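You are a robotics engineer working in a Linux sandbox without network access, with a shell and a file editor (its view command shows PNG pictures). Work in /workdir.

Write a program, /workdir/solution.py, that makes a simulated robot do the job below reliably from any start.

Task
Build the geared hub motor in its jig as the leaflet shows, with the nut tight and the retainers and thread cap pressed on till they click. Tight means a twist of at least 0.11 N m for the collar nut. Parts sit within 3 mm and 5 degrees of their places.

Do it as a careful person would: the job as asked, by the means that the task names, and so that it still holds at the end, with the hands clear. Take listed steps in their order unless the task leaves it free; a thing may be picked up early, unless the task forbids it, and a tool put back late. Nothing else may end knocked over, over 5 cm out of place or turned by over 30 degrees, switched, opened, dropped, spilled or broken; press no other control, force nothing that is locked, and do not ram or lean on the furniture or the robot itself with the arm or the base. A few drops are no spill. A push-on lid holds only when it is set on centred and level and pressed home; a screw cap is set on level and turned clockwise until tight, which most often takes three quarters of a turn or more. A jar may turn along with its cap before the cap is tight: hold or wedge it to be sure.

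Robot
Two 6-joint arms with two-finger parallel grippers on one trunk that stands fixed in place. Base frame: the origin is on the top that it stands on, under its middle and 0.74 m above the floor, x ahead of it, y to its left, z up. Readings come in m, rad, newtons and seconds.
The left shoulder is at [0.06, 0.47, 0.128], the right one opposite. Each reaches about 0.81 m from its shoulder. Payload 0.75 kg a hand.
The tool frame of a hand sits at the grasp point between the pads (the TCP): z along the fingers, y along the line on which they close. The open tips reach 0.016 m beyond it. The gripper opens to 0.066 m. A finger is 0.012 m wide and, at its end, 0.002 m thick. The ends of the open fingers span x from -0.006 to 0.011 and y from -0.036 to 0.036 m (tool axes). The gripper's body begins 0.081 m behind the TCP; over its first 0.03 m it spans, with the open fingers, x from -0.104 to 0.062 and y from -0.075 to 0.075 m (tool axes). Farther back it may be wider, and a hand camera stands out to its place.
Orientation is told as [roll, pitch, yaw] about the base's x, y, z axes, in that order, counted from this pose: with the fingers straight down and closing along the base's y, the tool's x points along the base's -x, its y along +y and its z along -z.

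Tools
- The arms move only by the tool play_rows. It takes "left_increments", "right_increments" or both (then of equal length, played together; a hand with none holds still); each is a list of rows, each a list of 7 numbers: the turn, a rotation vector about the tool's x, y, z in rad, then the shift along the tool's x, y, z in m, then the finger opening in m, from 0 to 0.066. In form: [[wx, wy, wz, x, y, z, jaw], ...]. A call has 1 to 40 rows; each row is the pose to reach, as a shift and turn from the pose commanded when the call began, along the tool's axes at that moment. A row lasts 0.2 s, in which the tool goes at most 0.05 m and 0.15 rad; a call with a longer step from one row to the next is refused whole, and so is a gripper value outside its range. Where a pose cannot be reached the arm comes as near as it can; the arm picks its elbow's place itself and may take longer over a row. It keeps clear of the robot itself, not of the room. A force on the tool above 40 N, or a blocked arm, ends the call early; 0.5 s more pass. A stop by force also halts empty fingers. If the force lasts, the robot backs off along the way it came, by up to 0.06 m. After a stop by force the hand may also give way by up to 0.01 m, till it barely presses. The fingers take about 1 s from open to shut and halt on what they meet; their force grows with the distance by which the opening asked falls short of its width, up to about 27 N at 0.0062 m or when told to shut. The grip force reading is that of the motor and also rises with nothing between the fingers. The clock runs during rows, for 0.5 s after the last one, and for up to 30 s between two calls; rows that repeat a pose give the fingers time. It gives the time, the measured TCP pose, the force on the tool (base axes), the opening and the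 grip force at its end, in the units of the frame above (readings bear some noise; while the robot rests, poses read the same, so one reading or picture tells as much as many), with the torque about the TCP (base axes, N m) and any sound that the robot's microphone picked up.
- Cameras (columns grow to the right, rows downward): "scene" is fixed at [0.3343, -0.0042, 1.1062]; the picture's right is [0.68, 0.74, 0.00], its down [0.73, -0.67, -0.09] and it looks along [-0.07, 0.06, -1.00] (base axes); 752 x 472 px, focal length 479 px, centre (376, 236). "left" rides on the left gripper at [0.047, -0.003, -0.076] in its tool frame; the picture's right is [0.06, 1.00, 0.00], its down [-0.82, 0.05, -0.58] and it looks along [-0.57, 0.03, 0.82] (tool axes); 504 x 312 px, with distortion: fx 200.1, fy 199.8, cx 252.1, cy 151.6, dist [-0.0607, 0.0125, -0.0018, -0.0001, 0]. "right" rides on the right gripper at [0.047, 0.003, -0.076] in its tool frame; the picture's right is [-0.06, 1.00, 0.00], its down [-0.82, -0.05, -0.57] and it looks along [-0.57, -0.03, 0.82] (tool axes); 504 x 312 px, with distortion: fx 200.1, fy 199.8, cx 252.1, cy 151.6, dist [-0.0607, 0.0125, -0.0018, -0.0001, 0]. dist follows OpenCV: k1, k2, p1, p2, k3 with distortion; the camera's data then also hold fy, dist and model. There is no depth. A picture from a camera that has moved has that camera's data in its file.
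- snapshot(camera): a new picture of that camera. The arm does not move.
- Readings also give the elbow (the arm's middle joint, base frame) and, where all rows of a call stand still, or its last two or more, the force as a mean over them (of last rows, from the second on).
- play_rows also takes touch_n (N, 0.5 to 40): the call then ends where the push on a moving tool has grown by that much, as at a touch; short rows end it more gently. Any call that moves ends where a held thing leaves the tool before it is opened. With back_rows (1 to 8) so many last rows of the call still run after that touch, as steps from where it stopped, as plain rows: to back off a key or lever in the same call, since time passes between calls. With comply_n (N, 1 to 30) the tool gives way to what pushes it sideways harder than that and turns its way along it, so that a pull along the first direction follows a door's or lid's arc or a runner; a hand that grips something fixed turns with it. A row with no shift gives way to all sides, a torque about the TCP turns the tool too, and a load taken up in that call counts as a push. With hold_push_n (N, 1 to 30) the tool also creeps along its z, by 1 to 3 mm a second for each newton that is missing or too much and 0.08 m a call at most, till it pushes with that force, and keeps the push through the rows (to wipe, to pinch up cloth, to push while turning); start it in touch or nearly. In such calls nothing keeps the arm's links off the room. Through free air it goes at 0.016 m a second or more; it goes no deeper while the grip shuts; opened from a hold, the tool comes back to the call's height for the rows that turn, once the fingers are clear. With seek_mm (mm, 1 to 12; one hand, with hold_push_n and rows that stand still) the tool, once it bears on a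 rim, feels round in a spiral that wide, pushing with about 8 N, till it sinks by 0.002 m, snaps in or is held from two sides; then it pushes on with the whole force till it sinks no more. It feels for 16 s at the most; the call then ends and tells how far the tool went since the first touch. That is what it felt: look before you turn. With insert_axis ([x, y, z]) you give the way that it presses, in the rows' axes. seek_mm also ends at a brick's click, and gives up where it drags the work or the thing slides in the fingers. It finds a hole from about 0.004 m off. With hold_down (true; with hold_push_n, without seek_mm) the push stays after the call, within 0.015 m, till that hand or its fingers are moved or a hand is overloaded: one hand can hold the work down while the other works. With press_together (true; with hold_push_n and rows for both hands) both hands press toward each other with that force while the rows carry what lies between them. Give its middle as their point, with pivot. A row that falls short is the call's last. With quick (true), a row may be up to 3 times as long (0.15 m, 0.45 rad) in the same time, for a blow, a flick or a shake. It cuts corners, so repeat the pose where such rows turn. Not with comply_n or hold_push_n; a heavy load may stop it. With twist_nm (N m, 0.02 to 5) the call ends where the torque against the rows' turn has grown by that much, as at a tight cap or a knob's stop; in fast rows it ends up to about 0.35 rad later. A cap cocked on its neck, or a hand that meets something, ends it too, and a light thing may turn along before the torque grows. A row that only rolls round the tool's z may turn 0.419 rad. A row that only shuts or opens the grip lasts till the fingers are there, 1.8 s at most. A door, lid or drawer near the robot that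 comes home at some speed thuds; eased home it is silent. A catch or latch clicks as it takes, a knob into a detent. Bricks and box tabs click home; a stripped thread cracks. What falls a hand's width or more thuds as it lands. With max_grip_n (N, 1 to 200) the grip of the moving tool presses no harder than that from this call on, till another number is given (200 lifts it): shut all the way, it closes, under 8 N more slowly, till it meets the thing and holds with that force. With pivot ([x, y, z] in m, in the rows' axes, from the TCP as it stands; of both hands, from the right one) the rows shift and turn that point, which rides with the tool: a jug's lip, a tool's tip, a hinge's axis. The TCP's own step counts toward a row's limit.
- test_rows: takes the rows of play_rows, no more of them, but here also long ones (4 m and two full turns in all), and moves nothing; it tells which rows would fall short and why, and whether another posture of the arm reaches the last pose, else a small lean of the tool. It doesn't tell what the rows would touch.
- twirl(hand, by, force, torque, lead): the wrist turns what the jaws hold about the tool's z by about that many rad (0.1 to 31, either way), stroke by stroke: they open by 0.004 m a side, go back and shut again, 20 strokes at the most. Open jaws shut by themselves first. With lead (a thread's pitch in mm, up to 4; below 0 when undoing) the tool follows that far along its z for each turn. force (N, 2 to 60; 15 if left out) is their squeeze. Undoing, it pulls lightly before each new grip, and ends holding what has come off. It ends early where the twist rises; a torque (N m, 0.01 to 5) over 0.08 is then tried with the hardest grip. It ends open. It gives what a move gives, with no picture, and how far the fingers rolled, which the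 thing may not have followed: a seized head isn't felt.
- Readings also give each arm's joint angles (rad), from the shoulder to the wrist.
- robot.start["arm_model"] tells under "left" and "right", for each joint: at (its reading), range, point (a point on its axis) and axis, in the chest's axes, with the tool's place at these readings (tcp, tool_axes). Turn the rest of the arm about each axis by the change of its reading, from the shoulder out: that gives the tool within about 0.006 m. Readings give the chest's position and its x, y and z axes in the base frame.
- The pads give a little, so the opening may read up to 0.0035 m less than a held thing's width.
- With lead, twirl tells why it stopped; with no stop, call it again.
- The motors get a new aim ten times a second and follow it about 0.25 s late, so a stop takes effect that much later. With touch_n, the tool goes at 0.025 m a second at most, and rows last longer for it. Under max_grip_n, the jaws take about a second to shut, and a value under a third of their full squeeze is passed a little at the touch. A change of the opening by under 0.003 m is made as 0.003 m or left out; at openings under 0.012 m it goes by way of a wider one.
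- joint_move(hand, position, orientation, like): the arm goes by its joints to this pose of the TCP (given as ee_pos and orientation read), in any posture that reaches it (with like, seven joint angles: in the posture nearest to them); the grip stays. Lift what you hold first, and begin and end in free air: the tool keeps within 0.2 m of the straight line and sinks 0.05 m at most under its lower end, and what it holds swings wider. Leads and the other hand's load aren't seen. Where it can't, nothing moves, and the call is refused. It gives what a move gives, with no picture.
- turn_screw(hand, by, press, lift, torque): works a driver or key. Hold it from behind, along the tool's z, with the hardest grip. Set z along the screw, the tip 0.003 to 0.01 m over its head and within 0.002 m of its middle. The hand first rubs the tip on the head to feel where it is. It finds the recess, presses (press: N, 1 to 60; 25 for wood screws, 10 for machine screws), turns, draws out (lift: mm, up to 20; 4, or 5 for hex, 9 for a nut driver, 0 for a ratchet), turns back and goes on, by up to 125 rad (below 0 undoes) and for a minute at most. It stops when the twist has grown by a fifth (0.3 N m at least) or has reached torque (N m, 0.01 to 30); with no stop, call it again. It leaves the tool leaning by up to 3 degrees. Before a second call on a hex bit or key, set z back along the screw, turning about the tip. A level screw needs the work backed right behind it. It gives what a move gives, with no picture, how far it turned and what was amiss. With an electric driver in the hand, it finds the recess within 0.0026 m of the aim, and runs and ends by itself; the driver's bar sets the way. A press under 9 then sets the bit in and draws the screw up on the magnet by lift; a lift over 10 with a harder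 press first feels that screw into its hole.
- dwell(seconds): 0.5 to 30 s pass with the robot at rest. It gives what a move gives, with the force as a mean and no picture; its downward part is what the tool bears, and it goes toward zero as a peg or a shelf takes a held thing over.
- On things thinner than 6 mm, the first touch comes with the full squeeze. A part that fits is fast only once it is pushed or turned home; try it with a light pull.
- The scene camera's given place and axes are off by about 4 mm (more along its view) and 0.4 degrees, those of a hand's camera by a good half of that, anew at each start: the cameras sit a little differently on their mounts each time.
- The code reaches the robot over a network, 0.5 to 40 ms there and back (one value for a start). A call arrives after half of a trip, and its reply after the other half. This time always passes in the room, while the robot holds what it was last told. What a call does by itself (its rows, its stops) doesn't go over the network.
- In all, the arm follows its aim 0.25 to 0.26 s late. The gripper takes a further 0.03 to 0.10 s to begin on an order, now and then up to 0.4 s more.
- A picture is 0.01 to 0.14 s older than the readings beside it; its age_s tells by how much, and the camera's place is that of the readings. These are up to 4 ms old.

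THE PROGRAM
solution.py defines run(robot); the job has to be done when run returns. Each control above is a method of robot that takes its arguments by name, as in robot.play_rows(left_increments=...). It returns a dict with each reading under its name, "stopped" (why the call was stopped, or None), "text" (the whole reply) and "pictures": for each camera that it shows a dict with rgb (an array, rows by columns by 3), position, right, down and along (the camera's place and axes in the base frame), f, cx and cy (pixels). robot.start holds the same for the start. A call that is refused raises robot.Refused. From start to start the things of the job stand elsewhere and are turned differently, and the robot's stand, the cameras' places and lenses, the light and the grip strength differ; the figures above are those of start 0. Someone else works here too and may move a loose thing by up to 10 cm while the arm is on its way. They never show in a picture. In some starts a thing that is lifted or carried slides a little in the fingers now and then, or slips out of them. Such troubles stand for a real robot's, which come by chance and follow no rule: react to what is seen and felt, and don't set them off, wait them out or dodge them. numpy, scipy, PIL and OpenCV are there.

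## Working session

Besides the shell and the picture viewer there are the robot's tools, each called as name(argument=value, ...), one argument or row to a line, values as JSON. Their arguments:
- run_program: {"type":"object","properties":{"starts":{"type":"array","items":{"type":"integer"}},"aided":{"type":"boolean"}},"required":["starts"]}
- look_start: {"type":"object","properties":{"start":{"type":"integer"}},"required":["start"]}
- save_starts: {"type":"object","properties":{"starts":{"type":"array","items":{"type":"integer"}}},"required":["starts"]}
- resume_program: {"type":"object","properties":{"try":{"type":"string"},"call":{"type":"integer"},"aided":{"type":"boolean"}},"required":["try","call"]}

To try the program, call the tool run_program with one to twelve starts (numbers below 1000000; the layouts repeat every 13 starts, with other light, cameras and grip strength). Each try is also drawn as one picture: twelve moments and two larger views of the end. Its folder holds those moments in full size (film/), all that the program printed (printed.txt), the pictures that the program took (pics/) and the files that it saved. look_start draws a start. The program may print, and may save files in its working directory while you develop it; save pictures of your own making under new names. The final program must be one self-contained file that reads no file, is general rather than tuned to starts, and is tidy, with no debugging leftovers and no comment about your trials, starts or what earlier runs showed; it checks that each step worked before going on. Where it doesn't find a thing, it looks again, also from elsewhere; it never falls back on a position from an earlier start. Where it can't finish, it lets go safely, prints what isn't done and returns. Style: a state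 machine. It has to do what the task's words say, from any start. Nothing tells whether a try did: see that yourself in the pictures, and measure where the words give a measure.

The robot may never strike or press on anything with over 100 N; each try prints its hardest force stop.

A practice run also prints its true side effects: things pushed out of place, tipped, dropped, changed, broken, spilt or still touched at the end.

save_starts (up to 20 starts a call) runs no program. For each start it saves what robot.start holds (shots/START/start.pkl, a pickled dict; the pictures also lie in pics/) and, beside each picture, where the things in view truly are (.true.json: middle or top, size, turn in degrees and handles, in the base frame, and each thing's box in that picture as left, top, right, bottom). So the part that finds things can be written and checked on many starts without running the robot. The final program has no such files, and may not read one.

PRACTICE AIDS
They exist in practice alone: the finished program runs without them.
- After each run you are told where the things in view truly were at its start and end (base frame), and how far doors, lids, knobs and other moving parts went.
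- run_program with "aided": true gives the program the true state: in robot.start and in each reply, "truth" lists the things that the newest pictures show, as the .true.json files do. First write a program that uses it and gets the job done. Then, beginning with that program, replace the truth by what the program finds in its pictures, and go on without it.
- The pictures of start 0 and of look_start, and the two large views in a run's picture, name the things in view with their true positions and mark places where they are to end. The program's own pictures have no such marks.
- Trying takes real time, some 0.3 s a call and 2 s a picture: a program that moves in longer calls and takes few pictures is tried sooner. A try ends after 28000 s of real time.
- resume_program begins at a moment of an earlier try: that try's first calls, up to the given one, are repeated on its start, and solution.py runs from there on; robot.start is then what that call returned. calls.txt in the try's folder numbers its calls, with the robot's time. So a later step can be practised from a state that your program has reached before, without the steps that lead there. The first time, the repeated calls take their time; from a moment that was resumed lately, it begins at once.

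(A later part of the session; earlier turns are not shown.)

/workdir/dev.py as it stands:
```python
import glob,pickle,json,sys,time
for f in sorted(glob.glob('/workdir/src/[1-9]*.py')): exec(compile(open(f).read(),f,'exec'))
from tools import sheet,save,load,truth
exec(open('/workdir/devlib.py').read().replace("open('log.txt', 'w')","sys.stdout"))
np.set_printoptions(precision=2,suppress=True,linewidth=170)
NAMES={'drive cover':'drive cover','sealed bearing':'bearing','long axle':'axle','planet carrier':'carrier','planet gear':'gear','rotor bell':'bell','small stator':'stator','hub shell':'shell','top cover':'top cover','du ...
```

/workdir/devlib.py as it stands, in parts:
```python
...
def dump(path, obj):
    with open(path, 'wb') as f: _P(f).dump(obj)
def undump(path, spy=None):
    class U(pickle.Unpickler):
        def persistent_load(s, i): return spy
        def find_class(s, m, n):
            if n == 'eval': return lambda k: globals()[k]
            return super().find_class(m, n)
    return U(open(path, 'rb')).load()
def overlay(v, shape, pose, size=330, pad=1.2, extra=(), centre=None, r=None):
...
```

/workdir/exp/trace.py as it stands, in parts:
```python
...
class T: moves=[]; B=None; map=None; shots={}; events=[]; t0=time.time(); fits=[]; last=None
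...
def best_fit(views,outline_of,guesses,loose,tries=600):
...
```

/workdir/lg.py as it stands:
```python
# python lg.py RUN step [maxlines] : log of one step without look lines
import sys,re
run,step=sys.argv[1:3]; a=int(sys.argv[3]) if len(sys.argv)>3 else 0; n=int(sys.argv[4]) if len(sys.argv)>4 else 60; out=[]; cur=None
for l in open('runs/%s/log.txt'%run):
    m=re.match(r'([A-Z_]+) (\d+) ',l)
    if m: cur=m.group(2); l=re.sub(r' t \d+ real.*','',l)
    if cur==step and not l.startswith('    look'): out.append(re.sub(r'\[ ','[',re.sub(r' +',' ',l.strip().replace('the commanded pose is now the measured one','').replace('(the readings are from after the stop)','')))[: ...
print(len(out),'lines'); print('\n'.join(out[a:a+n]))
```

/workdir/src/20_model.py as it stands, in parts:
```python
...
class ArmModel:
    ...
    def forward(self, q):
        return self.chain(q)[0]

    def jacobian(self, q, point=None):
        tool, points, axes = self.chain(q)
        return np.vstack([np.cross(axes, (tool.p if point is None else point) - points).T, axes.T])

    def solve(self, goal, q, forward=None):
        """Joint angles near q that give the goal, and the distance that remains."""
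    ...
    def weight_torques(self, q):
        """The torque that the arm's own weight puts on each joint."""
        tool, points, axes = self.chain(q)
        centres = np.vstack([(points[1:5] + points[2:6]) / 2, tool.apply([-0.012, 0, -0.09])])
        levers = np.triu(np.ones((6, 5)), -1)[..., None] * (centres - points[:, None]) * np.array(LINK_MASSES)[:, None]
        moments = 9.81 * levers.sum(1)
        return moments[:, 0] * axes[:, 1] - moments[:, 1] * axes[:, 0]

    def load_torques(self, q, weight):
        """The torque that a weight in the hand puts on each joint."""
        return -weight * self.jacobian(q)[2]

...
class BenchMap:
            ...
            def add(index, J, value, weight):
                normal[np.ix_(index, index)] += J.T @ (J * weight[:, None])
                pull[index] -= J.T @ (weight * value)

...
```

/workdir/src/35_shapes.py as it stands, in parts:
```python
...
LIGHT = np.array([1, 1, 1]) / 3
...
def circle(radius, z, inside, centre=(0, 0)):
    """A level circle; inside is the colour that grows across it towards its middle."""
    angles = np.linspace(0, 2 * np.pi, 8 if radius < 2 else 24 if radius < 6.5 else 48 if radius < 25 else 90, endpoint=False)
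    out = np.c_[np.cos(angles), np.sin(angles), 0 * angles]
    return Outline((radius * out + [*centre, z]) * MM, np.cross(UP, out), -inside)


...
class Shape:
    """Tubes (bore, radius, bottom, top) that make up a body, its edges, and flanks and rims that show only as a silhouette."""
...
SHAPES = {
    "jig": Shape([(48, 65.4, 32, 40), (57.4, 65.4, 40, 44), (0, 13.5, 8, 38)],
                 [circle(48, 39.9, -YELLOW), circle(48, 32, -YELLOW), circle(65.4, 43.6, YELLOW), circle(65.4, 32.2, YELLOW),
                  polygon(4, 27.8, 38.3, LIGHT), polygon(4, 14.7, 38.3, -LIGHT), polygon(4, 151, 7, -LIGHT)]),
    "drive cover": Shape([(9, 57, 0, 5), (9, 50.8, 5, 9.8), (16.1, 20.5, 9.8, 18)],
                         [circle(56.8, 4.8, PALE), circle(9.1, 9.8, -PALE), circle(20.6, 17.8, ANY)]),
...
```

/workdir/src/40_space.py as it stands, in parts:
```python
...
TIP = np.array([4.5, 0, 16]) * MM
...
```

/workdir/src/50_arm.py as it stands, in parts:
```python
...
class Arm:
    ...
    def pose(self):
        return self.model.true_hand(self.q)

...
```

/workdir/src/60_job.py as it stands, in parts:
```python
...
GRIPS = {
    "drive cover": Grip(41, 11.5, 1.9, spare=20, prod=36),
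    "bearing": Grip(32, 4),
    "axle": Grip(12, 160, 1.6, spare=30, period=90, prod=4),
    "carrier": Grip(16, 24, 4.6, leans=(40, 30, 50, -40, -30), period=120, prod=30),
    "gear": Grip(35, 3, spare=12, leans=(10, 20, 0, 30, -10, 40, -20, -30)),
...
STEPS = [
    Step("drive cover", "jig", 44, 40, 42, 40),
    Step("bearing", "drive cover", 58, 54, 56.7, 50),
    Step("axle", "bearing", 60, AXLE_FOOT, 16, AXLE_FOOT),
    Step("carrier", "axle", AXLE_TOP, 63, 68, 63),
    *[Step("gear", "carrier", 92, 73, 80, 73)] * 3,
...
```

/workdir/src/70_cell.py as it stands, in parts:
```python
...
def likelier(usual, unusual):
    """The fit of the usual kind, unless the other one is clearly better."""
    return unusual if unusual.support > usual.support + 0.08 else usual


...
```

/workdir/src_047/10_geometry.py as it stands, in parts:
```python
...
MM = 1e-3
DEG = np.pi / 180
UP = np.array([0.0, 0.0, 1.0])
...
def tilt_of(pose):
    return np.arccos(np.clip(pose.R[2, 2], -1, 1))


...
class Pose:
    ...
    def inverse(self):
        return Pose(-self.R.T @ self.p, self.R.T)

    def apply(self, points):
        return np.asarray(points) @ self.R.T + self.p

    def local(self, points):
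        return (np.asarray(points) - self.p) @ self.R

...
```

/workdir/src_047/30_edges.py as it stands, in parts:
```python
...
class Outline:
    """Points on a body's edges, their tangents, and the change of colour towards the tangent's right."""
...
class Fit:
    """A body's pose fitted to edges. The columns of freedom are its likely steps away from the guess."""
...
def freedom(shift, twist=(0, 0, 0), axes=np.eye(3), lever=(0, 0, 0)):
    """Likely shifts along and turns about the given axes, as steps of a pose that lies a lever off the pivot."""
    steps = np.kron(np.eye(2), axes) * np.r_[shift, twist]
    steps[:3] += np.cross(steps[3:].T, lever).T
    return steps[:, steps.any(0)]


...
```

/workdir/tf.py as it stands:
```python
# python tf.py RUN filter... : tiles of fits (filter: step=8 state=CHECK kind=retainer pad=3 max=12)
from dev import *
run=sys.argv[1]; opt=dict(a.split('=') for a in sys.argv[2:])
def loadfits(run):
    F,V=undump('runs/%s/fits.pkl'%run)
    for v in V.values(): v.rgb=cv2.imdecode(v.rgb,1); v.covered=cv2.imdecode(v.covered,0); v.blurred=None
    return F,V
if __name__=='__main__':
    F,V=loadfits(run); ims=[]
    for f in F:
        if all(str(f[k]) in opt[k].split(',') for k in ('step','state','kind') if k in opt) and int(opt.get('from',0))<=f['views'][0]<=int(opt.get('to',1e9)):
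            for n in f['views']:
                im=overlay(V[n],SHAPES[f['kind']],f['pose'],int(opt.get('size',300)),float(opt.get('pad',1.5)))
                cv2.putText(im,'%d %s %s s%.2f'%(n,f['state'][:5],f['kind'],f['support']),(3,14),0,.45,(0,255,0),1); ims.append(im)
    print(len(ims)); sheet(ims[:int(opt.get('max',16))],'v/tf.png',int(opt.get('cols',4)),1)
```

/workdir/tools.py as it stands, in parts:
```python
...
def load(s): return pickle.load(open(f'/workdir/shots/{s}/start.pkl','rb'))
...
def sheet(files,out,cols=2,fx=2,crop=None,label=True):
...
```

```bash
cd /workdir && cat > t46.py <<'E'
# dataset of free moves for the slack model
import sys; args=sys.argv[1:]; sys.argv=['x','']
from dev import *
import pickle
D=[]
for run in sorted(glob.glob('runs/048_start*')):
    M=undump(run+'/moves.pkl'); B=undump(run+'/ck00.pkl')[0]
    for hand,arm in B.cell.arms.items():
        mod=arm.model; seq=[]; prev=None; reset=False; wt=0
        for m in M:
            if m['hand']!=hand: continue
            if prev is not None and np.abs(m['a0']-prev['q']).max()<1e-9: reset=True
            prev=m; q=m['q']; dq=q-m['q0']; aims=np.vstack([m['a0'],m['aims']]) if len(m['aims'])<12 else m['aims']
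            if m['by']=='grip/grasp': wt=GRIPS[STEPS[m['step']].kind].weight
            if m['by'].startswith('unload'): wt=0
            free=m['by'].startswith('follow') and m['state'] in('SURVEY','REACH','CARRY','ALIGN','CHECK','PRESS','GRASP','SEARCH') and not(m['state']=='PRESS' and m['by']=='follow/line' and q[2]<m['q0'][2]) and not(m['state']=='GRASP' and wt)
            if not free: continue
            if m['by']=='follow/travel':
                d=np.diff(aims,axis=0); side=np.sign(d[-5:].sum(0)); ok=(d[-7:]*side>=-1e-4).all(0)&(np.abs(d[-7:].sum(0))>.035)
            else: side=np.sign(dq); ok=(np.abs(dq)>np.array([2,3,3,2,2.5,2])*1e-3)&(np.sign(aims[-1]-aims[0])==side)
            J=mod.jacobian(q,np.array([.2,0,.2])*0+mod.forward(q).p); p=mod.forward(q).p
            seq.append(dict(q=q,dq=dq,y=aims[-1]-q,side=side*ok,J=J,p=p,tw=mod.weight_torques(q),tl=mod.load_torques(q,wt),reset=reset,by=m['by'][7:],state=m['state'],step=m['step'],travel=np.abs(dq).max())); reset=False
        D.append((run[-2:],hand,seq))
pickle.dump(D,open('v/slack.pkl','wb')); print([(r,h[0],len(s),sum(x['reset'] for x in s)) for r,h,s in D])
E
OMP_NUM_THREADS=1 python t46.py
cat > t47.py <<'E'
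import pickle,numpy as np,sys
from scipy.optimize import minimize
np.set_printoptions(linewidth=200,suppress=True,precision=2)
D=pickle.load(open('v/slack.pkl','rb'))
def skew(p): return np.array([[0,-p[2],p[1]],[p[2],0,-p[0]],[-p[1],p[0],0]])
for _,_,S in D:
    for m in S:
        m['Ji']=np.linalg.inv(m['J']); m['G']=m['Ji']@np.block([[np.eye(3),-skew(m['p']-[.3,0,.2])],[np.zeros((3,3)),np.eye(3)]]); m['k']=np.flatnonzero(m['side'])
# batch fit with global coefficients: lag6, band6, sag(own)6, sag(load)6, band*torque 6, band*load 6 ; per sequence: xi(6) per segment, lag(6), band(6)
def design(m):
    s=m['side']; return np.hstack([np.eye(6),np.diag(s),np.diag(m['tw']),np.diag(m['tl']),np.diag(s*np.abs(m['tw'])),np.diag(s*(np.abs(m['tw']+m['tl'])-np.abs(m['tw'])))])
def run(h,g=None,report=False):
    cn,rn,jn,xs,xr,lag0,band0,walk,walk2=h[0],h[1],h[2:8],h[8],h[9],h[10:16],h[16],h[17:23],h[23]
    N=np.zeros((36,36)); b=np.zeros(36); ll=0; yy=0; out=[]; Rc=np.diag([cn]*3+[rn]*3)**2
    for r,hand,S in D:
        X=np.zeros((18,37)); P=np.diag(np.r_[[xs]*3,[xr]*3,lag0,band0*np.array([2.3,10.8,7.4,2.5,3.8,2.2])])**2
        for m in S:
            if m['reset']: X[:6]=0; P[:6]=0; P[:,:6]=0; P[:6,:6]=np.eye(6)*.1
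            P[range(6,12),range(6,12)]+=(walk*m['travel'])**2+walk2**2
            k=m['k']
            if not len(k): continue
            H=np.hstack([m['G'],np.eye(6),np.diag(m['side']*np.r_[1,abs(m['tw'][1])/5,1,1,1,1])])[k]; Y=np.c_[m['y']*1e3,design(m)][k]
            Sg=H@P@H.T+(m['Ji']@Rc@m['Ji'].T+np.diag(jn**2))[np.ix_(k,k)]; Si=np.linalg.inv(Sg); V=Y-H@X; K=P@H.T@Si; X+=K@V; P-=K@H@P
            W=V.T@Si@V; N+=W[1:,1:]; b+=W[1:,0]; yy+=W[0,0]; ll+=np.linalg.slogdet(Sg)[1]
            if report: out.append((m,V))
    g=np.linalg.solve(N+1e-2*np.eye(36),b); ll+=yy-g@b
    if report:
        print('lag',g[:6],'band',g[6:12],'\nsag',g[12:18],'load',g[18:24],'\nband*tw',g[24:30],'band*load',g[30:])
        for by in ('travel','line','settle'):
            E=np.array([m['J'][:3,m['k']]@(V[:,0]-V[:,1:]@g) for m,V in out if m['by']==by]); print(by,len(E),'rms',E.std(0),'p95 lateral',np.percentile(np.hypot(*E[:,:2].T),95))
    return ll
if __name__=='__main__':
    h0=np.array([.5,2,.6,1.5,1.5,.6,.8,.6,2,4,1,3,3,1,2,1,.15,.5,2,2,.5,1,.5,.2])
    import time; t=time.time(); print(run(h0,report=True),time.time()-t)
    h=h0.copy(); best=run(h)
    for it in range(3):
        for i in range(len(h)):
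            for f in (1.5,1/1.5):
                better=False
                while True:
                    h2=h.copy(); h2[i]*=f; v=run(h2)
                    if v<best-1: h,best,better=h2,v,True
                    else: break
                if better: break
    print(h,best); run(h,report=True); pickle.dump(h,open('v/h.pkl','wb'))
E
OMP_NUM_THREADS=1 timeout 550 python t47.py
```

```text
[('23', 'l', 277, 0), ('23', 'r', 221, 3), ('24', 'l', 197, 2), ('24', 'r', 176, 1), ('25', 'l', 183, 1), ('25', 'r', 130, 0), ('26', 'l', 196, 0), ('26', 'r', 108, 0), ('27', 'l', 75, 0), ('27', 'r', 27, 0), ('28', 'l', 212, 3), ('28', 'r', 157, 0), ('29', 'l', 221, 5), ('29', 'r', 183, 5), ('30', 'l', 190, 1), ('30', 'r', 141, 0), ('31', 'l', 164, 0), ('31', 'r', 128, 0), ('32', 'l', 265, 1), ('32', 'r', 137, 0)]
lag [  8.41 -13.76  26.23  -1.23 -36.27  -0.96] band [2.28 4.78 9.36 2.85 4.63 8.08] 
sag [  0.    -3.43   1.56 -30.69  -1.65  75.34] load [ 0.   -4.21 -2.68 -2.46 -9.15 -0.74] 
band*tw [   0.      1.49   -0.47  -13.38   -1.86 -133.94] band*load [ 0.    1.    0.16 10.34 -3.37 -0.31]
travel 1621 rms [4.69 3.78 5.06] p95 lateral 6.96805437627316
line 1101 rms [1.5  1.34 1.59] p95 lateral 4.047319164747818
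settle 603 rms [1.22 0.96 1.2 ] p95 lateral 2.6139692366975558
3464564.4391690223 0.2911567687988281
[ 2.53 51.26  2.02  0.2   3.38  0.6   0.53  0.6   4.5   4.    1.    4.5   3.    1.    1.33  1.    0.02  0.15  0.18  0.4   0.15  0.09  0.22  0.09] 104515.11684164376
lag [ 0.86  0.34  5.04 -0.07 -0.91  2.2 ] band [2.69 3.85 7.84 1.79 3.41 7.9 ] 
sag [  0.    -2.16  -2.57 -23.09  -3.38   0.15] load [ 0.   -3.74 -3.08 -6.79 -9.11 -0.  ] 
band*tw [ 0.    1.57 -0.03 -8.67  1.99 -0.25] band*load [ 0.    1.1  -0.09  7.99 -3.43 -0.  ]
travel 1621 rms [3.3  2.69 3.81] p95 lateral 2.8412710517314004
line 1101 rms [0.92 1.14 1.43] p95 lateral 2.6375468023971647
settle 603 rms [0.75 0.79 1.01] p95 lateral 2.030950416000416
```

```bash
cd /workdir && cat > t48.py <<'E'
from t47 import *
g=np.r_[[0,-1.5,9.5,0,11,0],[2.3,0,7.4,2.5,3.8,2.2],[0,-2.5,-8.3,-4.6,-5,0],[0,-3,-1.6,-3.8,-7.4,0],[0,2.16,0,0,0,0],np.zeros(6)]
for r,hand,S in D[:20]:
    o=[]
    for i,m in enumerate(S):
        v=(m['y']*1e3-design(m)@g)*(m['side']!=0)
        if np.abs(v).max()>45: o.append('%d%s:%s%s'%(m['step'],m['state'][:3],m['by'][:3],np.round(v).astype(int)))
    if o: print(r,hand,len(o),*o[:3])
E
OMP_NUM_THREADS=1 python t48.py
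```

```text
23 left 4 15REA:tra[  2  19 -45  -7  28   1] 17CAR:tra[  3  23 -53   0  25  17] 17CAR:tra[  5  22 -54   0  21  12]
23 right 6 2CAR:tra[ -2  26 -53   0  27   0] 4CAR:tra[  0  25 -56   0  25 -19] 5CAR:tra[  1  23 -49  11  24  17]
24 left 2 8PRE:tra[ 285   15   64 -476    0 1696] 8PRE:tra[ -143  -229   362   371  -435 -1196]
24 right 1 9PRE:tra[ 119    0  129  -96 -247  563]
28 left 2 7PRE:tra[    0     0     0     0     0 -2658] 7PRE:tra[-115  -94  317  265 -362 -134]
29 left 5 8PRE:tra[ 300   12    0 -474    0 1682] 8PRE:tra[ -179  -230   327   413  -407 -1280] 8PRE:tra[ 520   96  -72 -752  260 2689]
29 right 5 5CAR:tra[  0  21 -48   0  23 -16] 9PRE:tra[-136    0  147  184 -271 -806] 9PRE:tra[ -54 -151  291  285 -208 -277]
30 left 1 19CAR:tra[ -2 -10  45   0 -28   1]
31 left 1 18GRA:lin[ 14   0  46 -12 -50  -6]
32 left 1 7PRE:tra[    0     0     0     0     0 -2437]
32 right 1 2CAR:tra[ -3  37 -70   0  36  -5]
```

```bash
cd /workdir && python - <<'E'
s=open('t47.py').read()
s=s.replace("for _,_,S in D:\n    for m in S:","for _,_,S in D:\n    for a,b in zip(S,S[1:]+[dict(reset=False)]):\n        if b['reset'] or np.abs(a['y']).max()>.12 or (a['step']>=18 and a['state']=='GRASP'): a['side']=a['side']*0\n    for m in S:")
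s=s.replace("np.diag(s*np.abs(m['tw']))","np.diag(s*np.abs(m['tw'])*[0,1,1,0,0,0])").replace("np.diag(m['tw']),","np.diag(m['tw']*[0,1,1,1,1,0]),").replace("-np.abs(m['tw'])))])","-np.abs(m['tw']))*[0,1,1,0,0,0])])")
open('t47.py','w').write(s)
E
OMP_NUM_THREADS=1 timeout 550 python t47.py
```

```text
lag [-0.69  0.06 -0.69  0.16 -0.61 -0.41] band [2.48 3.2  7.15 2.37 3.3  2.92] 
sag [ 0.   -2.63 -2.48 -6.78 -4.6   0.  ] load [  0.    -3.63  -3.69 -17.12  -6.75  -0.38] 
band*tw [0.   1.66 0.07 0.   0.   0.  ] band*load [0.   1.2  0.36 0.   0.   0.  ]
travel 1602 rms [0.75 0.83 1.29] p95 lateral 2.0684415552893163
line 1054 rms [0.69 0.65 0.95] p95 lateral 1.8573343454207567
settle 588 rms [0.52 0.62 0.86] p95 lateral 1.5716542133807794
48127.43242617364 0.28359484672546387
[0.5  3.   0.4  1.   0.67 0.27 0.11 0.27 3.   2.67 0.67 2.   2.   0.67 1.33 1.   0.1  0.07 0.59 0.12 0.5  0.06 0.15 0.45] 45508.76534760195
lag [-0.41  0.63  0.97 -0.28 -0.89 -0.11] band [2.43 3.36 6.9  2.35 3.29 2.95] 
sag [ 0.   -2.53 -2.5  -6.85 -4.39  0.  ] load [  0.    -3.71  -3.41 -17.51  -6.04  -0.26] 
band*tw [0.   1.63 0.15 0.   0.   0.  ] band*load [0.   1.15 0.29 0.   0.   0.  ]
travel 1602 rms [0.73 0.78 1.22] p95 lateral 1.9600364595625854
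line 1054 rms [0.68 0.61 0.93] p95 lateral 1.739850963518295
settle 588 rms [0.53 0.65 0.87] p95 lateral 1.5744473883753836
```

```bash
cd /workdir && cat > t49.py <<'E'
from t47 import *
# h: cn rn jn6 xs xr lag0(6) band0 walk(1) walk2 rho_settle rho_line
g=np.r_[np.zeros(6),[2.43,3.36,7.3,2.35,3.29,2.95],[0,-2.53,-2.4,-6.85,-4.7,0],[0,-3.71,-3.41,-17.5,-6.04,0],[0,1.63,0,0,0,0],[0,1.15,0,0,0,0]]
def run(h,report=False):
    cn,rn,jn,xs,xr,lag0,band0,walk,walk2,r1,r2=h[0],h[1],h[2:8],h[8],h[9],h[10:16],h[16],h[17],h[18],h[19],h[20]
    ll=0; out=[]; Rc=np.diag([cn]*3+[rn]*3)**2
    for r,hand,S in D:
        X=np.zeros(24); P=np.diag(np.r_[[xs]*3,[xr]*3,lag0,band0*np.array([2.3,10.8,7.4,2.5,3.8,2.2]),[cn]*3,[rn]*3])**2
        for m in S:
            if m['reset']: X[:6]=0; P[:6]=0; P[:,:6]=0; P[:6,:6]=np.eye(6)*.1
            P[range(6,12),range(6,12)]+=((walk*m['travel'])**2+walk2**2)*lag0**2
            rho={'settle':r1/(1+r1),'line':r2/(1+r2)}.get(m['by'],0); X[18:]*=rho; P[18:]*=rho; P[:,18:]*=rho; P[18:,18:]+=(1-rho**2)*Rc
            k=m['k']
            if not len(k): continue
            H=np.hstack([m['G'],np.eye(6),np.diag(m['side']*np.r_[1,(3.36+1.63*abs(m['tw'][1]))/11.5,1,1,1,1]),m['Ji']])[k]; Y=(m['y']*1e3-design(m)@g)[k]
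            Sg=H@P@H.T+np.diag(jn[k]**2); Si=np.linalg.inv(Sg); V=Y-H@X; K=P@H.T@Si; X+=K@V; P-=K@H@P
            ll+=V@Si@V+np.linalg.slogdet(Sg)[1]
            if report: out.append((m,V))
    if report:
        for by in ('travel','line','settle'):
            E=np.array([m['J'][:3,m['k']]@V for m,V in out if m['by']==by]); print(by,len(E),'rms',E.std(0),'p95 lateral %.2f'%np.percentile(np.hypot(*E[:,:2].T),95),end='; ')
        print()
    return ll
h=np.array([.5,3,.4,1,.67,.3,.3,.3,3,2.7,.67,2,2,.67,1.3,1,.1,.15,.15,.5,.2]); best=run(h,True); print(best)
for it in range(3):
    for i in range(len(h)):
        for f in (1.3,1/1.3):
            better=False
            while True:
                h2=h.copy(); h2[i]*=f; v=run(h2)
                if v<best-1: h,best,better=h2,v,True
                else: break
            if better: break
print(h,best); run(h,True)
for name,idx in (('no ou',[19,20]),('no band',[16]),('no walk',[17,18]),('no lag',list(range(10,16)))):
    h2=h.copy(); h2[idx]=1e-4; print(name,'%.0f'%run(h2,True))
E
OMP_NUM_THREADS=1 timeout 550 python t49.py
```

```text
travel 1602 rms [0.74 0.77 1.22] p95 lateral 2.00; line 1054 rms [0.67 0.6  0.93] p95 lateral 1.74; settle 588 rms [0.49 0.62 0.84] p95 lateral 1.49; 
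45592.39910546151
[0.5  3.   0.68 1.   0.67 0.66 0.18 0.3  3.   2.08 1.13 2.6  1.54 1.47 1.   1.3  0.1  0.07 0.25 0.85 0.74] 44794.98460727161
travel 1602 rms [0.73 0.77 1.21] p95 lateral 2.00; line 1054 rms [0.65 0.59 0.9 ] p95 lateral 1.64; settle 588 rms [0.48 0.61 0.83] p95 lateral 1.46; 
travel 1602 rms [0.73 0.78 1.22] p95 lateral 1.99; line 1054 rms [0.68 0.62 0.93] p95 lateral 1.80; settle 588 rms [0.53 0.65 0.86] p95 lateral 1.57; 
no ou 45531
travel 1602 rms [0.74 0.78 1.23] p95 lateral 1.99; line 1054 rms [0.66 0.61 0.89] p95 lateral 1.68; settle 588 rms [0.49 0.62 0.83] p95 lateral 1.47; 
no band 45151
travel 1602 rms [0.81 0.86 1.32] p95 lateral 2.23; line 1054 rms [0.67 0.63 1.02] p95 lateral 1.77; settle 588 rms [0.49 0.64 0.92] p95 lateral 1.54; 
no walk 49010
travel 1602 rms [0.88 1.01 1.71] p95 lateral 2.60; line 1054 rms [0.71 0.82 1.45] p95 lateral 2.13; settle 588 rms [0.52 0.8  1.32] p95 lateral 1.88; 
no lag 61612
```

```bash
cd /workdir && cat > hf.py <<'E'
# held fits offline: records(kind, globs) -> list of (view, hand, guess, truth, state, run)
import sys; args=sys.argv[1:]; sys.argv=['x','']
from tf import *
def records(kind,pat='048_*',states=('GRASP','CARRY','ALIGN')):
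    out=[]
    for r in sorted(glob.glob('runs/'+pat)):
        F,V=undump(r+'/fits.pkl'); seen=set()
        for f in F:
            if f['kind']==kind and STEPS[f['step']].kind==kind and f['state'] in states and f['views'][0] not in seen:
                seen.add(f['views'][0]); f['vs']=[V[n] for n in f['views']]; f['run']=r[-2:]; out.append(f)
                for v in f['vs']:
                    if v.rgb.ndim<3: v.rgb=cv2.imdecode(v.rgb,1); v.covered=cv2.imdecode(v.covered,0)
    return out
def err(f,pose):
    t=f['truth']; return np.r_[(pose.apply(UP*t['size'][2]/2)-t['centre'])*1e3,tilt_of(pose)/DEG-t['tilt']]
E
cat > t50.py <<'E'
from hf import *
R=[f for f in records('seal',states=('GRASP',)) if f['truth'] and f['truth']['tilt']==0 and f['pose'].p[2]<.01]
sh=Shape([(6, 18, 0.5, 8)], [circle(17.9, 0.5, -LIGHT), circle(6.1, 1.0, LIGHT)], [(18, 1, 8, -LIGHT)], [circle(17.9, 7.8, -LIGHT)])
print(len(R),[round(f['vs'][0].width*1e3,1) for f in R])
for sx,sy in ((1,1),(1,.95),(1.02,.95),(1.03,.95),(1.04,.95),(1.05,.95),(1.03,.97),(1.03,.93),(1.06,.94)):
    out=[]
    for f in R:
        y=f['hand'].R[:,1]
        def outline(view,pose):
            o=sh.outline(view,pose); a=pose.R.T@y; b=np.cross(a,UP); return Outline(o.points+np.outer(o.points@a,a)*(sy-1)+np.outer(o.points@b,b)*(sx-1),o.tangents,o.contrasts)
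        fit=Fit(f['vs'],outline,f['pose'],freedom([2*MM,2*MM,0])); fit2=Fit(f['vs'],outline,fit.pose,freedom([3*MM,.2*MM,3*MM],[1*DEG,10*DEG,1*DEG],f['hand'].R))
        out.append([fit.support,fit2.support,*err(f,fit2.pose)[2:]])
    print(sx,sy,np.round(np.mean(out,0),2),np.round(np.max(out,0)[3],1))
E
OMP_NUM_THREADS=1 python t50.py
```

```text
21 [34.8, 34.8, 34.6, 34.7, 35.0, 33.9, 34.2, 34.8, 34.5, 34.8, 34.5, 34.5, 34.7, 34.6, 34.1, 34.7, 34.1, 34.3, 34.3, 34.5, 34.5]
1 1 [ 0.79  0.82 -1.2   1.99] 4.3
1 0.95 [0.62 0.82 1.24 3.21] 6.3
1.02 0.95 [0.69 0.8  0.93 5.99] 9.9
1.03 0.95 [0.55 0.8  0.69 6.98] 11.2
1.04 0.95 [0.49 0.79 0.47 7.93] 12.4
1.05 0.95 [0.44 0.78 0.24 8.7 ] 13.4
1.03 0.97 [ 0.58  0.83 -0.32  5.43] 8.9
1.03 0.93 [0.45 0.76 1.57 8.26] 12.9
1.06 0.94 [0.38 0.77 0.5  9.98] 15.5
```

```bash
cd /workdir && sed -i 's/^for sx,sy in .*/for sx,sy in itertools.product((.97,.985,1,1.01),(.95,.965,.98)):/' t50.py && OMP_NUM_THREADS=1 python t50.py | tail -12 && cat > t51.py <<'E'
from hf import *
R=[f for f in records('seal',states=('GRASP',)) if f['truth'] and f['truth']['tilt']==0 and f['pose'].p[2]<.01]
sh=Shape([(6, 18, 0.5, 8)], [circle(17.9, 0.5, -LIGHT), circle(6.1, 1.0, LIGHT)], [(18, 1, 8, -LIGHT)], [circle(17.9, 7.8, -LIGHT)])
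sheet([overlay(f['vs'][0],sh,Fit(f['vs'],sh.outline,f['pose'],freedom([2*MM,2*MM,0])).pose,480,1.25) for f in (R[0],R[5],R[12])],'v/tf.png',3,1)
E
OMP_NUM_THREADS=1 python t51.py
```

```text
0.97 0.95 [0.37 0.81 2.02 1.18] 3.9
0.97 0.965 [0.41 0.83 1.5  2.02] 4.0
0.97 0.98 [0.45 0.8  0.91 3.21] 5.8
0.985 0.95 [0.42 0.8  1.42 0.77] 2.2
0.985 0.965 [0.49 0.84 0.92 0.7 ] 1.9
0.985 0.98 [0.64 0.83 0.26 1.75] 3.8
1 0.95 [0.62 0.82 1.24 3.21] 6.3
1 0.965 [0.78 0.85 0.51 1.46] 2.8
1 0.98 [ 0.84  0.85 -0.26  0.6 ] 1.7
1.01 0.95 [0.68 0.81 1.15 4.84] 8.6
1.01 0.965 [0.81 0.84 0.33 3.21] 6.0
1.01 0.98 [ 0.84  0.85 -0.54  1.13] 2.3
```

View /workdir/v/tf.png

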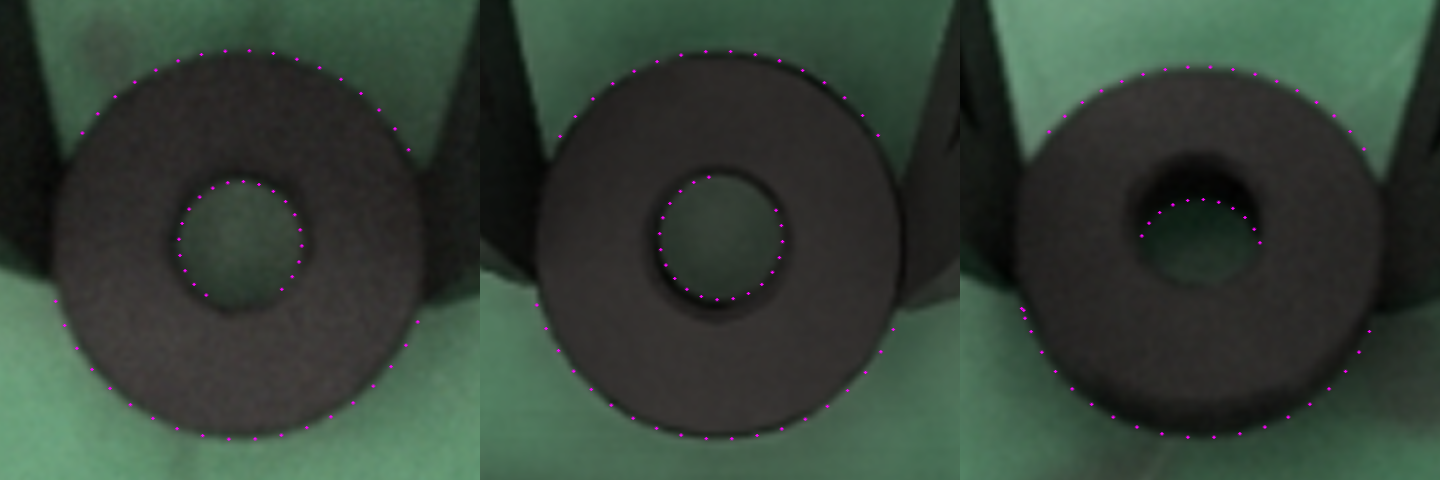

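```bash
cd /workdir && cat > t52.py <<'E'
from hf import *
np.set_printoptions(linewidth=200,suppress=True,precision=1)
kind=args[0]; sh=SHAPES[kind]
R=[f for f in records(kind) if f['truth']]
for yf,roll in ((.2,3),(1.5,3),(1.5,4)):
    out=[]; hold=None
    for f in R:
        hand=f['hand']; v=f['vs'][0]
        if f['state']=='GRASP': hold=hand.inverse()@f['pose']; continue
        pose=hand@hold; lever=pose.p-hand.apply(TIP-[0,0,.004])
        a=best_fit([v],sh.outline,[pose],freedom([.5*MM,yf*MM,.5*MM],[roll*DEG,3*DEG,1*DEG],hand.R,lever))
        b=best_fit([v],sh.outline,[pose],freedom([3*MM,yf*MM,3*MM],[roll*DEG,10*DEG,3*DEG],hand.R,lever),3000); fit=likelier(a,b); hold=hand.inverse()@fit.pose
        tip=fit.pose.local(hand.apply(TIP)); out.append([fit.support*10,*err(f,fit.pose),np.hypot(*tip[:2])*1e3,v.width*1e3,fit is b,f['state']=='ALIGN']); f['new']=fit.pose
    o=np.array(out,float); print(yf,roll,'mean',o.mean(0),'sd',o.std(0))
ims=[overlay(f['vs'][0],sh,f['new'],500,1.15) for f in R if f['state']=='ALIGN']; sheet(ims[::len(ims)//3+1],'v/tf.png',3,1)
E
OMP_NUM_THREADS=1 python t52.py bell
```

```text
0.2 3 mean [ 5.5 -0.4  0.8 -0.3 -1.8 42.2  7.7  0.1  0.7] sd [1.  0.8 0.7 0.6 1.2 0.7 0.1 0.3 0.5]
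1.5 3 mean [ 5.9  0.3  0.1  0.4 -0.6 41.4  7.7  0.   0.7] sd [0.9 0.5 0.5 0.5 0.7 0.1 0.1 0.2 0.5]
1.5 4 mean [ 5.9  0.4  0.1  0.5 -0.7 41.4  7.7  0.   0.7] sd [0.9 0.4 0.4 0.4 0.7 0.1 0.1 0.  0.5]
```

View /workdir/v/tf.png

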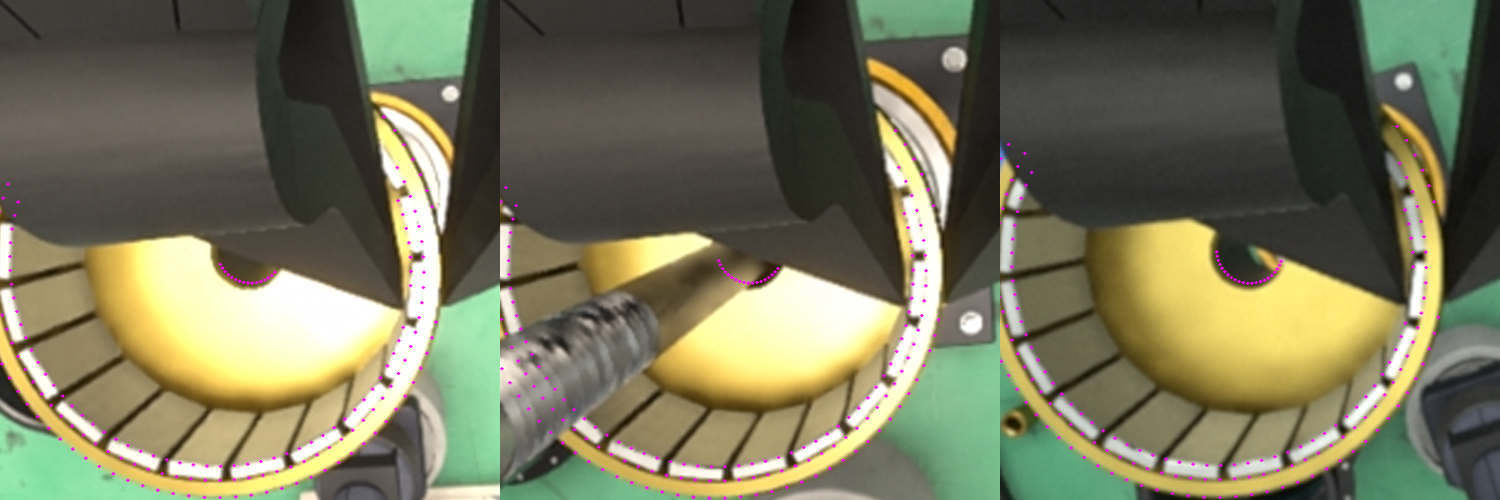

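```bash
cd /workdir && OMP_NUM_THREADS=1 python t52.py shell; python t41.py 048 12 | cut -c1-120 | tr '\n' ' '
```

```text
0.2 3 mean [ 4.3  0.6 -0.4 -1.6  0.3 49.8 15.7  0.3  0.5] sd [0.5 0.6 0.7 1.1 0.7 0.7 0.1 0.4 0.5]
1.5 3 mean [ 4.4  0.6 -0.3 -1.6  0.2 49.5 15.7  0.3  0.5] sd [0.3 0.6 0.6 0.8 0.6 0.3 0.1 0.5 0.5]
1.5 4 mean [ 4.4  0.6 -0.1 -1.4  0.2 49.5 15.7  0.3  0.5] sd [0.4 0.6 0.5 0.9 0.6 0.3 0.1 0.5 0.5]
23 <l -0 tw44>    held s0.34 z210. t1/None ins (0.9,0.3,55.3 F-5) -> s0.52 z44. t0/None 24 <l -0 tw43>    held s0.39 z210.4 t0/None ins (-0.,0.6,56. F-4) -> s0.51 z44.2 t0/None 25 <l 0 tw10>    held s0.44 z210.8 t1/None ins (-0.3,-0.9,55.7 F-4) -> s0.57 z44.6 t0/None 26 <l -0 tw10>    held s0.35 z207.8 t1/None ins (-1.2,0.4,54.8 F-4) -> s0.53 z44.5 t0/None 27  28 <l -0 tw43>    held s0.40 z207.6 t1/None ins (1.7,0.4,55.7 F-3) -> s0.57 z44.4 t0/None 29 <l 0 tw24>    held s0.36 z211.2 t1/None ins (0.8,0.7,55.5 F-4) -> s0.57 z44.2 t0/None 30 <l -0 tw54>    held s0.28 z208.7 t1/None ins (1.8,-0.9,55.8 F-3) -> s0.61 z44.3 t0/None 31 <l 0 tw9>    held s0.40 z211.1 t1/None ins (1.,0.9,56.9 F-3) -> s0.55 z44.2 t0/None 32 <l -0 tw43>    held s0.45 z210.1 t0/None ins (3.4,0.7,57.2 F-3) -> s0.54 z44.4 t0/None 
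```

View /workdir/v/tf.png

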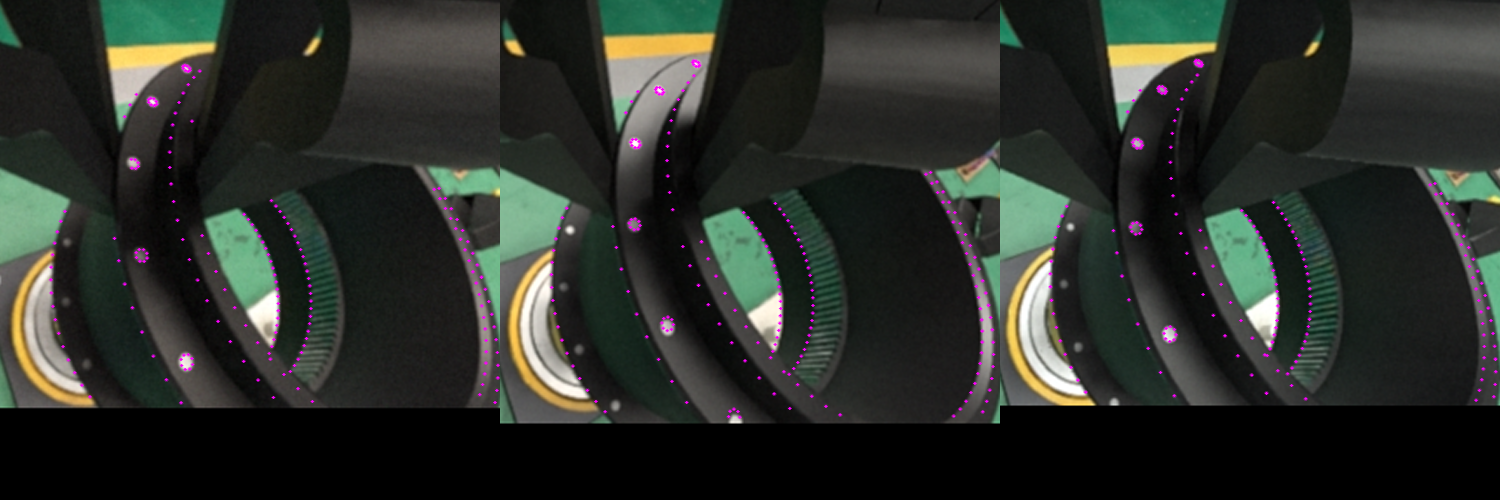

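```bash
cd /workdir && python lg.py 048_start27 1 12 24 | cut -c1-130; python t41.py 048 1 | cut -c1-150 | tr '\n' ' '; python lg.py 048_start31 18 0 14 | cut -c1-170; grep -m3 -A1 "out of reach\|fall short" runs/048_start31/calls.txt | cut -c1-300
```

```text
194 lines
fit bearing s0.82 n131 at [56.8 -65.1 46.4] d [0.2 0.6 1.9] [1.3 -0.3 0. ] tilt 0.6 ERR [0.1 -0.2 -0.6] tilt 1
ALIGN 1 bearing call 101
fit bearing s0.69 n132 at [170.7 39.8 66.1] d [0. 0. 0.4] [-0.1 -0.1 0. ] tilt 0.2 ERR [0.9 -0.2 -0.9] tilt 2
fit bearing s0.70 n132 at [170.4 40.3 67. ] d [-0.2 0.6 1.4] [2.6 0.9 -0. ] tilt 3.0 ERR [0.8 0.1 0. ] tilt 2
103 part [-0.8 -1.4 61.5] tilt 0.2 F [1.6 -5.4 0.4] T -0.01 w 30.7
104 part [-1.4 -0.2 60.6] tilt 0.2 F [1.4 -4.9 -0.9] T 0.01 w 30.7
105 part [-0.3 0.3 60.2] tilt 0.3 F [0.5 -5.2 -1.2] T 0.01 w 30.7
INSERT 1 bearing call 105
106 part [-0. 2.1 56. ] tilt 0.4 F [0.9 -2.3 3.6] T 0.01 w 30.7
107 part [0.6 2.1 54.3] tilt 0.1 F [1.5 -6.8 9.9] T 0.00 w 30.7
RELEASE 1 bearing call 107
108 tip [-0.4 0.8 61.2] F [0.8 -3.7 5.9] T 0.01 w 30.7
109 tip [-0.6 2. 60. ] F [0.2 -0.4 0.4] T 0.01 w 45.8
110 tip [-0.5 -1.1 79.2] F [1.1 0. -2.7] T -0.01 w 45.8
CHECK 1 bearing call 110
fit bearing s0.55 n288 at [169.6 41.8 51.6] d [-0. 0.4 1.6] [3.6 2. 0. ] tilt 4.1 ERR [0. -0.4 -0.4] tilt 9
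fit bearing s0.81 n288 at [169.4 42.7 52. ] d [-0.2 0.9 0.3] [5.4 0.7 0. ] tilt 9.4 ERR [-0.1 -0. -0.1] tilt 9
ASTRAY
CHOOSE 1 bearing call 114
plan left to bench m3.0 at [169. 43. 52.] lean -10 twist -14 -> 0
REACH 1 bearing call 114
fit bearing s0.93 n144 at [169.4 42.7 51.7] d [0.1 -0. -0.3] [0.4 0.1 -0. ] tilt 9.7 ERR [-0. -0.1 -0.4] tilt 9
GRASP 1 bearing call 117
118 tip [-0.2 1.5 63. ] F [0.9 -1.4 0.8] T -0.01 w 45.8
23 <r -0 tw-1>    held s0.72 z70.1 t0/None ins (0.1,0.1,55. F14) -> s0.81 z55.1 t1/None P(0.1,-0.1,60. F18) -> s0.95 z49.9 t0/None 24 <l -0 tw3>    held s0.75 z69.7 t1/None ins (0.4,-0.2,55.3 F14) -> s0.89 z55.1 t0/None P(0.2,-0.4,60.3 F16) -> s0.94 z49.9 t0/None 25 <l -0 tw1>    held s0.80 z71.7 t1/None ins (-0.1,-0.1,55.7 F16) -> s0.86 z55.7 t1/None P(-0.3,-0.1,60.8 F19) -> s0.93 z50.9 t0/None 26 <l -0 tw1>    held s0.71 z69.6 t0/None ins (0.2,-0.5,53.9 F13) -> s0.94 z53.9 t1/None P(-0.8,0.,60.7 F14) -> s0.88 z50.9 t0/None 27 <l -10 tw1>    held s0.69 z66.1 t2/None ins (0.6,2.1,54.3 F10) -> s0.81 z52. t9/None 28 <r -0 tw-1>    held s0.72 z71.4 t1/None ins (0.1,0.1,55.9 F13) -> s0.89 z55.7 t1/None P(0.,-0.4,60.4 F18) -> s0.96 z50.4 t0/None 29 <l -10 tw-1>    held s0.80 z69.9 t2/None ins (0.1,0.3,55. F15) -> s0.89 z54.6 t4/None P(0.7,0.3,60. F20) -> s0.92 z49.7 t0/None 30 <r -0 tw3>    held s0.80 z70.4 t0/None ins (0.,0.4,54.6 F11) -> s0.89 z54.9 t1/None P(0.2,0.4,60.3 F17) -> s0.97 z50.6 t0/None 31 <l -0 tw0>    held s0.77 z71.9 t0/None ins (0.2,-0.1,55.5 F16) -> s0.84 z55.4 t0/None P(-0.1,0.1,59.5 F19) -> s0.97 z49.8 t0/None 32 <r -0 tw-1>    held s0.68 z70.5 t0/None ins (-0.2,-0.1,55.2 F17) -> s0.78 z55.3 t1/None P(-1.,-0.3,60.8 F18) -> s0.87 z50.2 t0/None 111 lines
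CHOOSE 18 nut call 840
plan left to axle m3.5 at [57. 350. 0.] lean -40 twist -20 -> 75
REACH 18 nut call 840
fit nut s0.69 n102 at [56.3 349.3 0. ] d [-0.7 -0.3 0. ] [0. 0. 0.7] tilt 0.0
GRASP 18 nut call 843
844 tip [-2.1 -5.9 32.5] F [-0.7 -2.7 0.1] T 0.04 w 33.9
SETBACK the left arm fell short
RECOVER 18 nut call 844
845 tip [-1.8 -6.2 63.1] F [-0.7 -1. -2.2] T 0.01 w 33.9
CHOOSE 18 nut call 845
plan left to axle m3.3 at [56. 349. 0.] lean -40 twist -24 -> 75
REACH 18 nut call 845
fit nut s0.75 n102 at [56.4 349.5 0. ] d [0.1 0.1 0. ] [0. 0. -1.] tilt 0.0
CHOOSE 18 nut call 847
```

```bash
cd /workdir && python lg.py 048_start29 18 0 30 | cut -c1-220; python lg.py 048_start30 14 0 22 | cut -c1-200; cat devlib.py | head -40
```

```text
38 lines
CHOOSE 18 nut call 930
plan left to axle m4.4 at [210. 292. 0.] lean -0 twist -20 -> -1
REACH 18 nut call 930
fit nut s0.69 n102 at [209.6 292. 0. ] d [-0.2 0.3 0. ] [0. 0. -0.2] tilt 0.0
GRASP 18 nut call 933
934 tip [-1.6 1.9 20.2] F [0.4 0.5 1.9] T -0.01 w 34.1
935 tip [-2. 2.7 3.9] F [-0.1 -1.1 2.1] T -0.03 w 34.1
936 tip [-1.9 2.4 3.5] F [-0.5 1.2 5.7] T 0.05 w 19.9
fit nut s0.62 n81 at [209.8 291.1 0. ] d [0.2 -0.9 0. ] [0. 0. 0.2] tilt 0.0
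938 tip [-1.6 2.3 42.6] F [-0.4 -0.2 -3.5] T -0.04 w 19.9
CARRY 18 nut call 938
fit nut s0.99 n81 at [210. 290.9 38.7] d [-0.2 0.6 -0.5] [3.6 1.9 0.3] tilt 4.0
fit nut s0.94 n81 at [210.1 290.7 38.4] d [-0.1 0.3 -0.8] [3.6 1.9 0.4] tilt 4.0
heard ['thud']
SETBACK the left arm was stopped: stopped in row 14 (left hand): the held thing left the tool; 
RECOVER 18 nut call 940
941 part [64.6 -25.3 213.9] tilt 0.0 F [0.2 -1.8 0.8] T 0.05 w 34.1
942 part [69.2 -23.8 235.8] tilt 0.0 F [0.3 -0.5 -2.1] T 0.02 w 34.1
SEARCH 18 nut call 942
missing ['nut'] truth []
CHOOSE 18 nut call 948
SEARCH 18 nut call 948
missing ['nut'] truth []
CHOOSE 18 nut call 977
SEARCH 18 nut call 977
fit nut s0.18 n204 at [391.7 -558.6 0. ] d [-3.3 -1.6 0. ] [0. 0. -0.] tilt 0.0
missing ['nut'] truth []
CHOOSE 18 nut call 1013
SEARCH 18 nut call 1013
missing ['nut'] truth []
113 lines
CHOOSE 14 bearing call 632
plan left to axle m4.0 at [260. 110. 0.] lean -10 twist 76 -> -123
REACH 14 bearing call 632
fit bearing s0.98 n144 at [259.8 110.1 0. ] d [-0. 0.1 0. ] [0. 0. 0.] tilt 0.0 ERR [-0.3 -0.3 0. ] tilt 0
GRASP 14 bearing call 635
636 tip [0.9 0.2 17.6] F [0.1 -0.3 1.9] T -0.03 w 46.0
637 tip [-0.1 0.2 4.8] F [0.5 -0.5 1.3] T -0.03 w 46.0
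638 tip [-0. 0.2 4.6] F [-0.5 -0.1 4.3] T 0.02 w 30.8
fit bearing s0.89 n128 at [259.7 110.2 0. ] d [-0.1 0.1 0. ] [0. 0. 0.] tilt 0.0 ERR [-0.4 -0.2 0. ] tilt 0
640 tip [0.2 -1.1 45.7] F [-0.4 0.6 -3. ] T 0.05 w 27.7
CARRY 14 bearing call 640
SETBACK the bearing has left the fingers
RECOVER 14 bearing call 640
641 part [119.1 -48.4 43.5] tilt 0.6 F [1.9 -1.5 -1.3] T 0.03 w 45.8
642 part [118.6 -49.1 64.8] tilt 0.7 F [0.5 0. -2.5] T 0.04 w 45.8
SEARCH 14 bearing call 642
fit bearing s0.84 n432 at [259.5 111.1 0. ] d [-0.7 1.6 0. ] [0. 0. 0.] tilt 0.0 ERR [0.3 -0.3 0. ] tilt 0
missing [] truth [('sealed bearing', [0.22, -0.01, 0.055], 0), ('sealed bearing', [0.268, 0.112, 0.005], 0)]
CHOOSE 14 bearing call 648
plan left to axle m4.0 at [259. 111. 0.] lean -10 twist 76 -> -123
REACH 14 bearing call 648
fit bearing s0.99 n144 at [259.4 111.2 0. ] d [-0. 0.1 0. ] [0. 0. 0.] tilt 0.0 ERR [0.3 -0.2 0. ] tilt 0


# ---- development only
import pickle, time, sys, os
np.set_printoptions(precision=2, suppress=True, linewidth=200)
_LOG = open('log.txt', 'w')
def log(*a): print(*a, file=_LOG, flush=True)
class Spy:
    def __init__(s, robot): s.r = robot; s.start = robot.start; s.n = 0; s.Refused = robot.Refused; s.rec = []
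    def __getattr__(s, name):
        def f(**k):
            o = getattr(s.r, name)(**k); s.n += 1
            s.rec.append((name, k, {a: b for a, b in o.items() if a != 'pictures'}))
            return o
        return f
class _P(pickle.Pickler):
    def persistent_id(s, o): return 'robot' if isinstance(o, Spy) else None
    def reducer_override(s, o):
        if isinstance(o, View): o.blurred = None
        if isinstance(o, type) and globals().get(o.__name__) is o and o.__module__ == Pose.__module__: return (eval, (o.__name__,))
        return NotImplemented
def dump(path, obj):
    with open(path, 'wb') as f: _P(f).dump(obj)
def undump(path, spy=None):
    class U(pickle.Unpickler):
        def persistent_load(s, i): return spy
        def find_class(s, m, n):
            if n == 'eval': return lambda k: globals()[k]
            return super().find_class(m, n)
    return U(open(path, 'rb')).load()
def overlay(v, shape, pose, size=330, pad=1.2, extra=(), centre=None, r=None):
    c = pose.apply([0, 0, shape.height / 2]) if centre is None else centre; u = v.pixels(c)
    r = (r or np.hypot(shape.radius, shape.height / 2)) * 200 / v.pose.local(c)[2] * pad
    g = np.stack(np.meshgrid(np.linspace(r, -r, size), np.linspace(r, -r, size)), -1) + u
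    im = sample(v.rgb, g, cv2.INTER_CUBIC)[..., ::-1].copy()
    for (sh, P), col in zip([(shape, pose)] + list(extra), [(255, 0, 255), (255, 255, 0), (0, 128, 255)]):
        o = sh.outline(v, P)
        if len(o.points):
            for p in v.pixels(P.apply(o.points)): cv2.circle(im, tuple(np.int32(np.clip((r - (p - u)) / 2 / r * (size - 1), -999, 999) * 16)), 16, col, -1, cv2.LINE_AA, 4)
    return im
```

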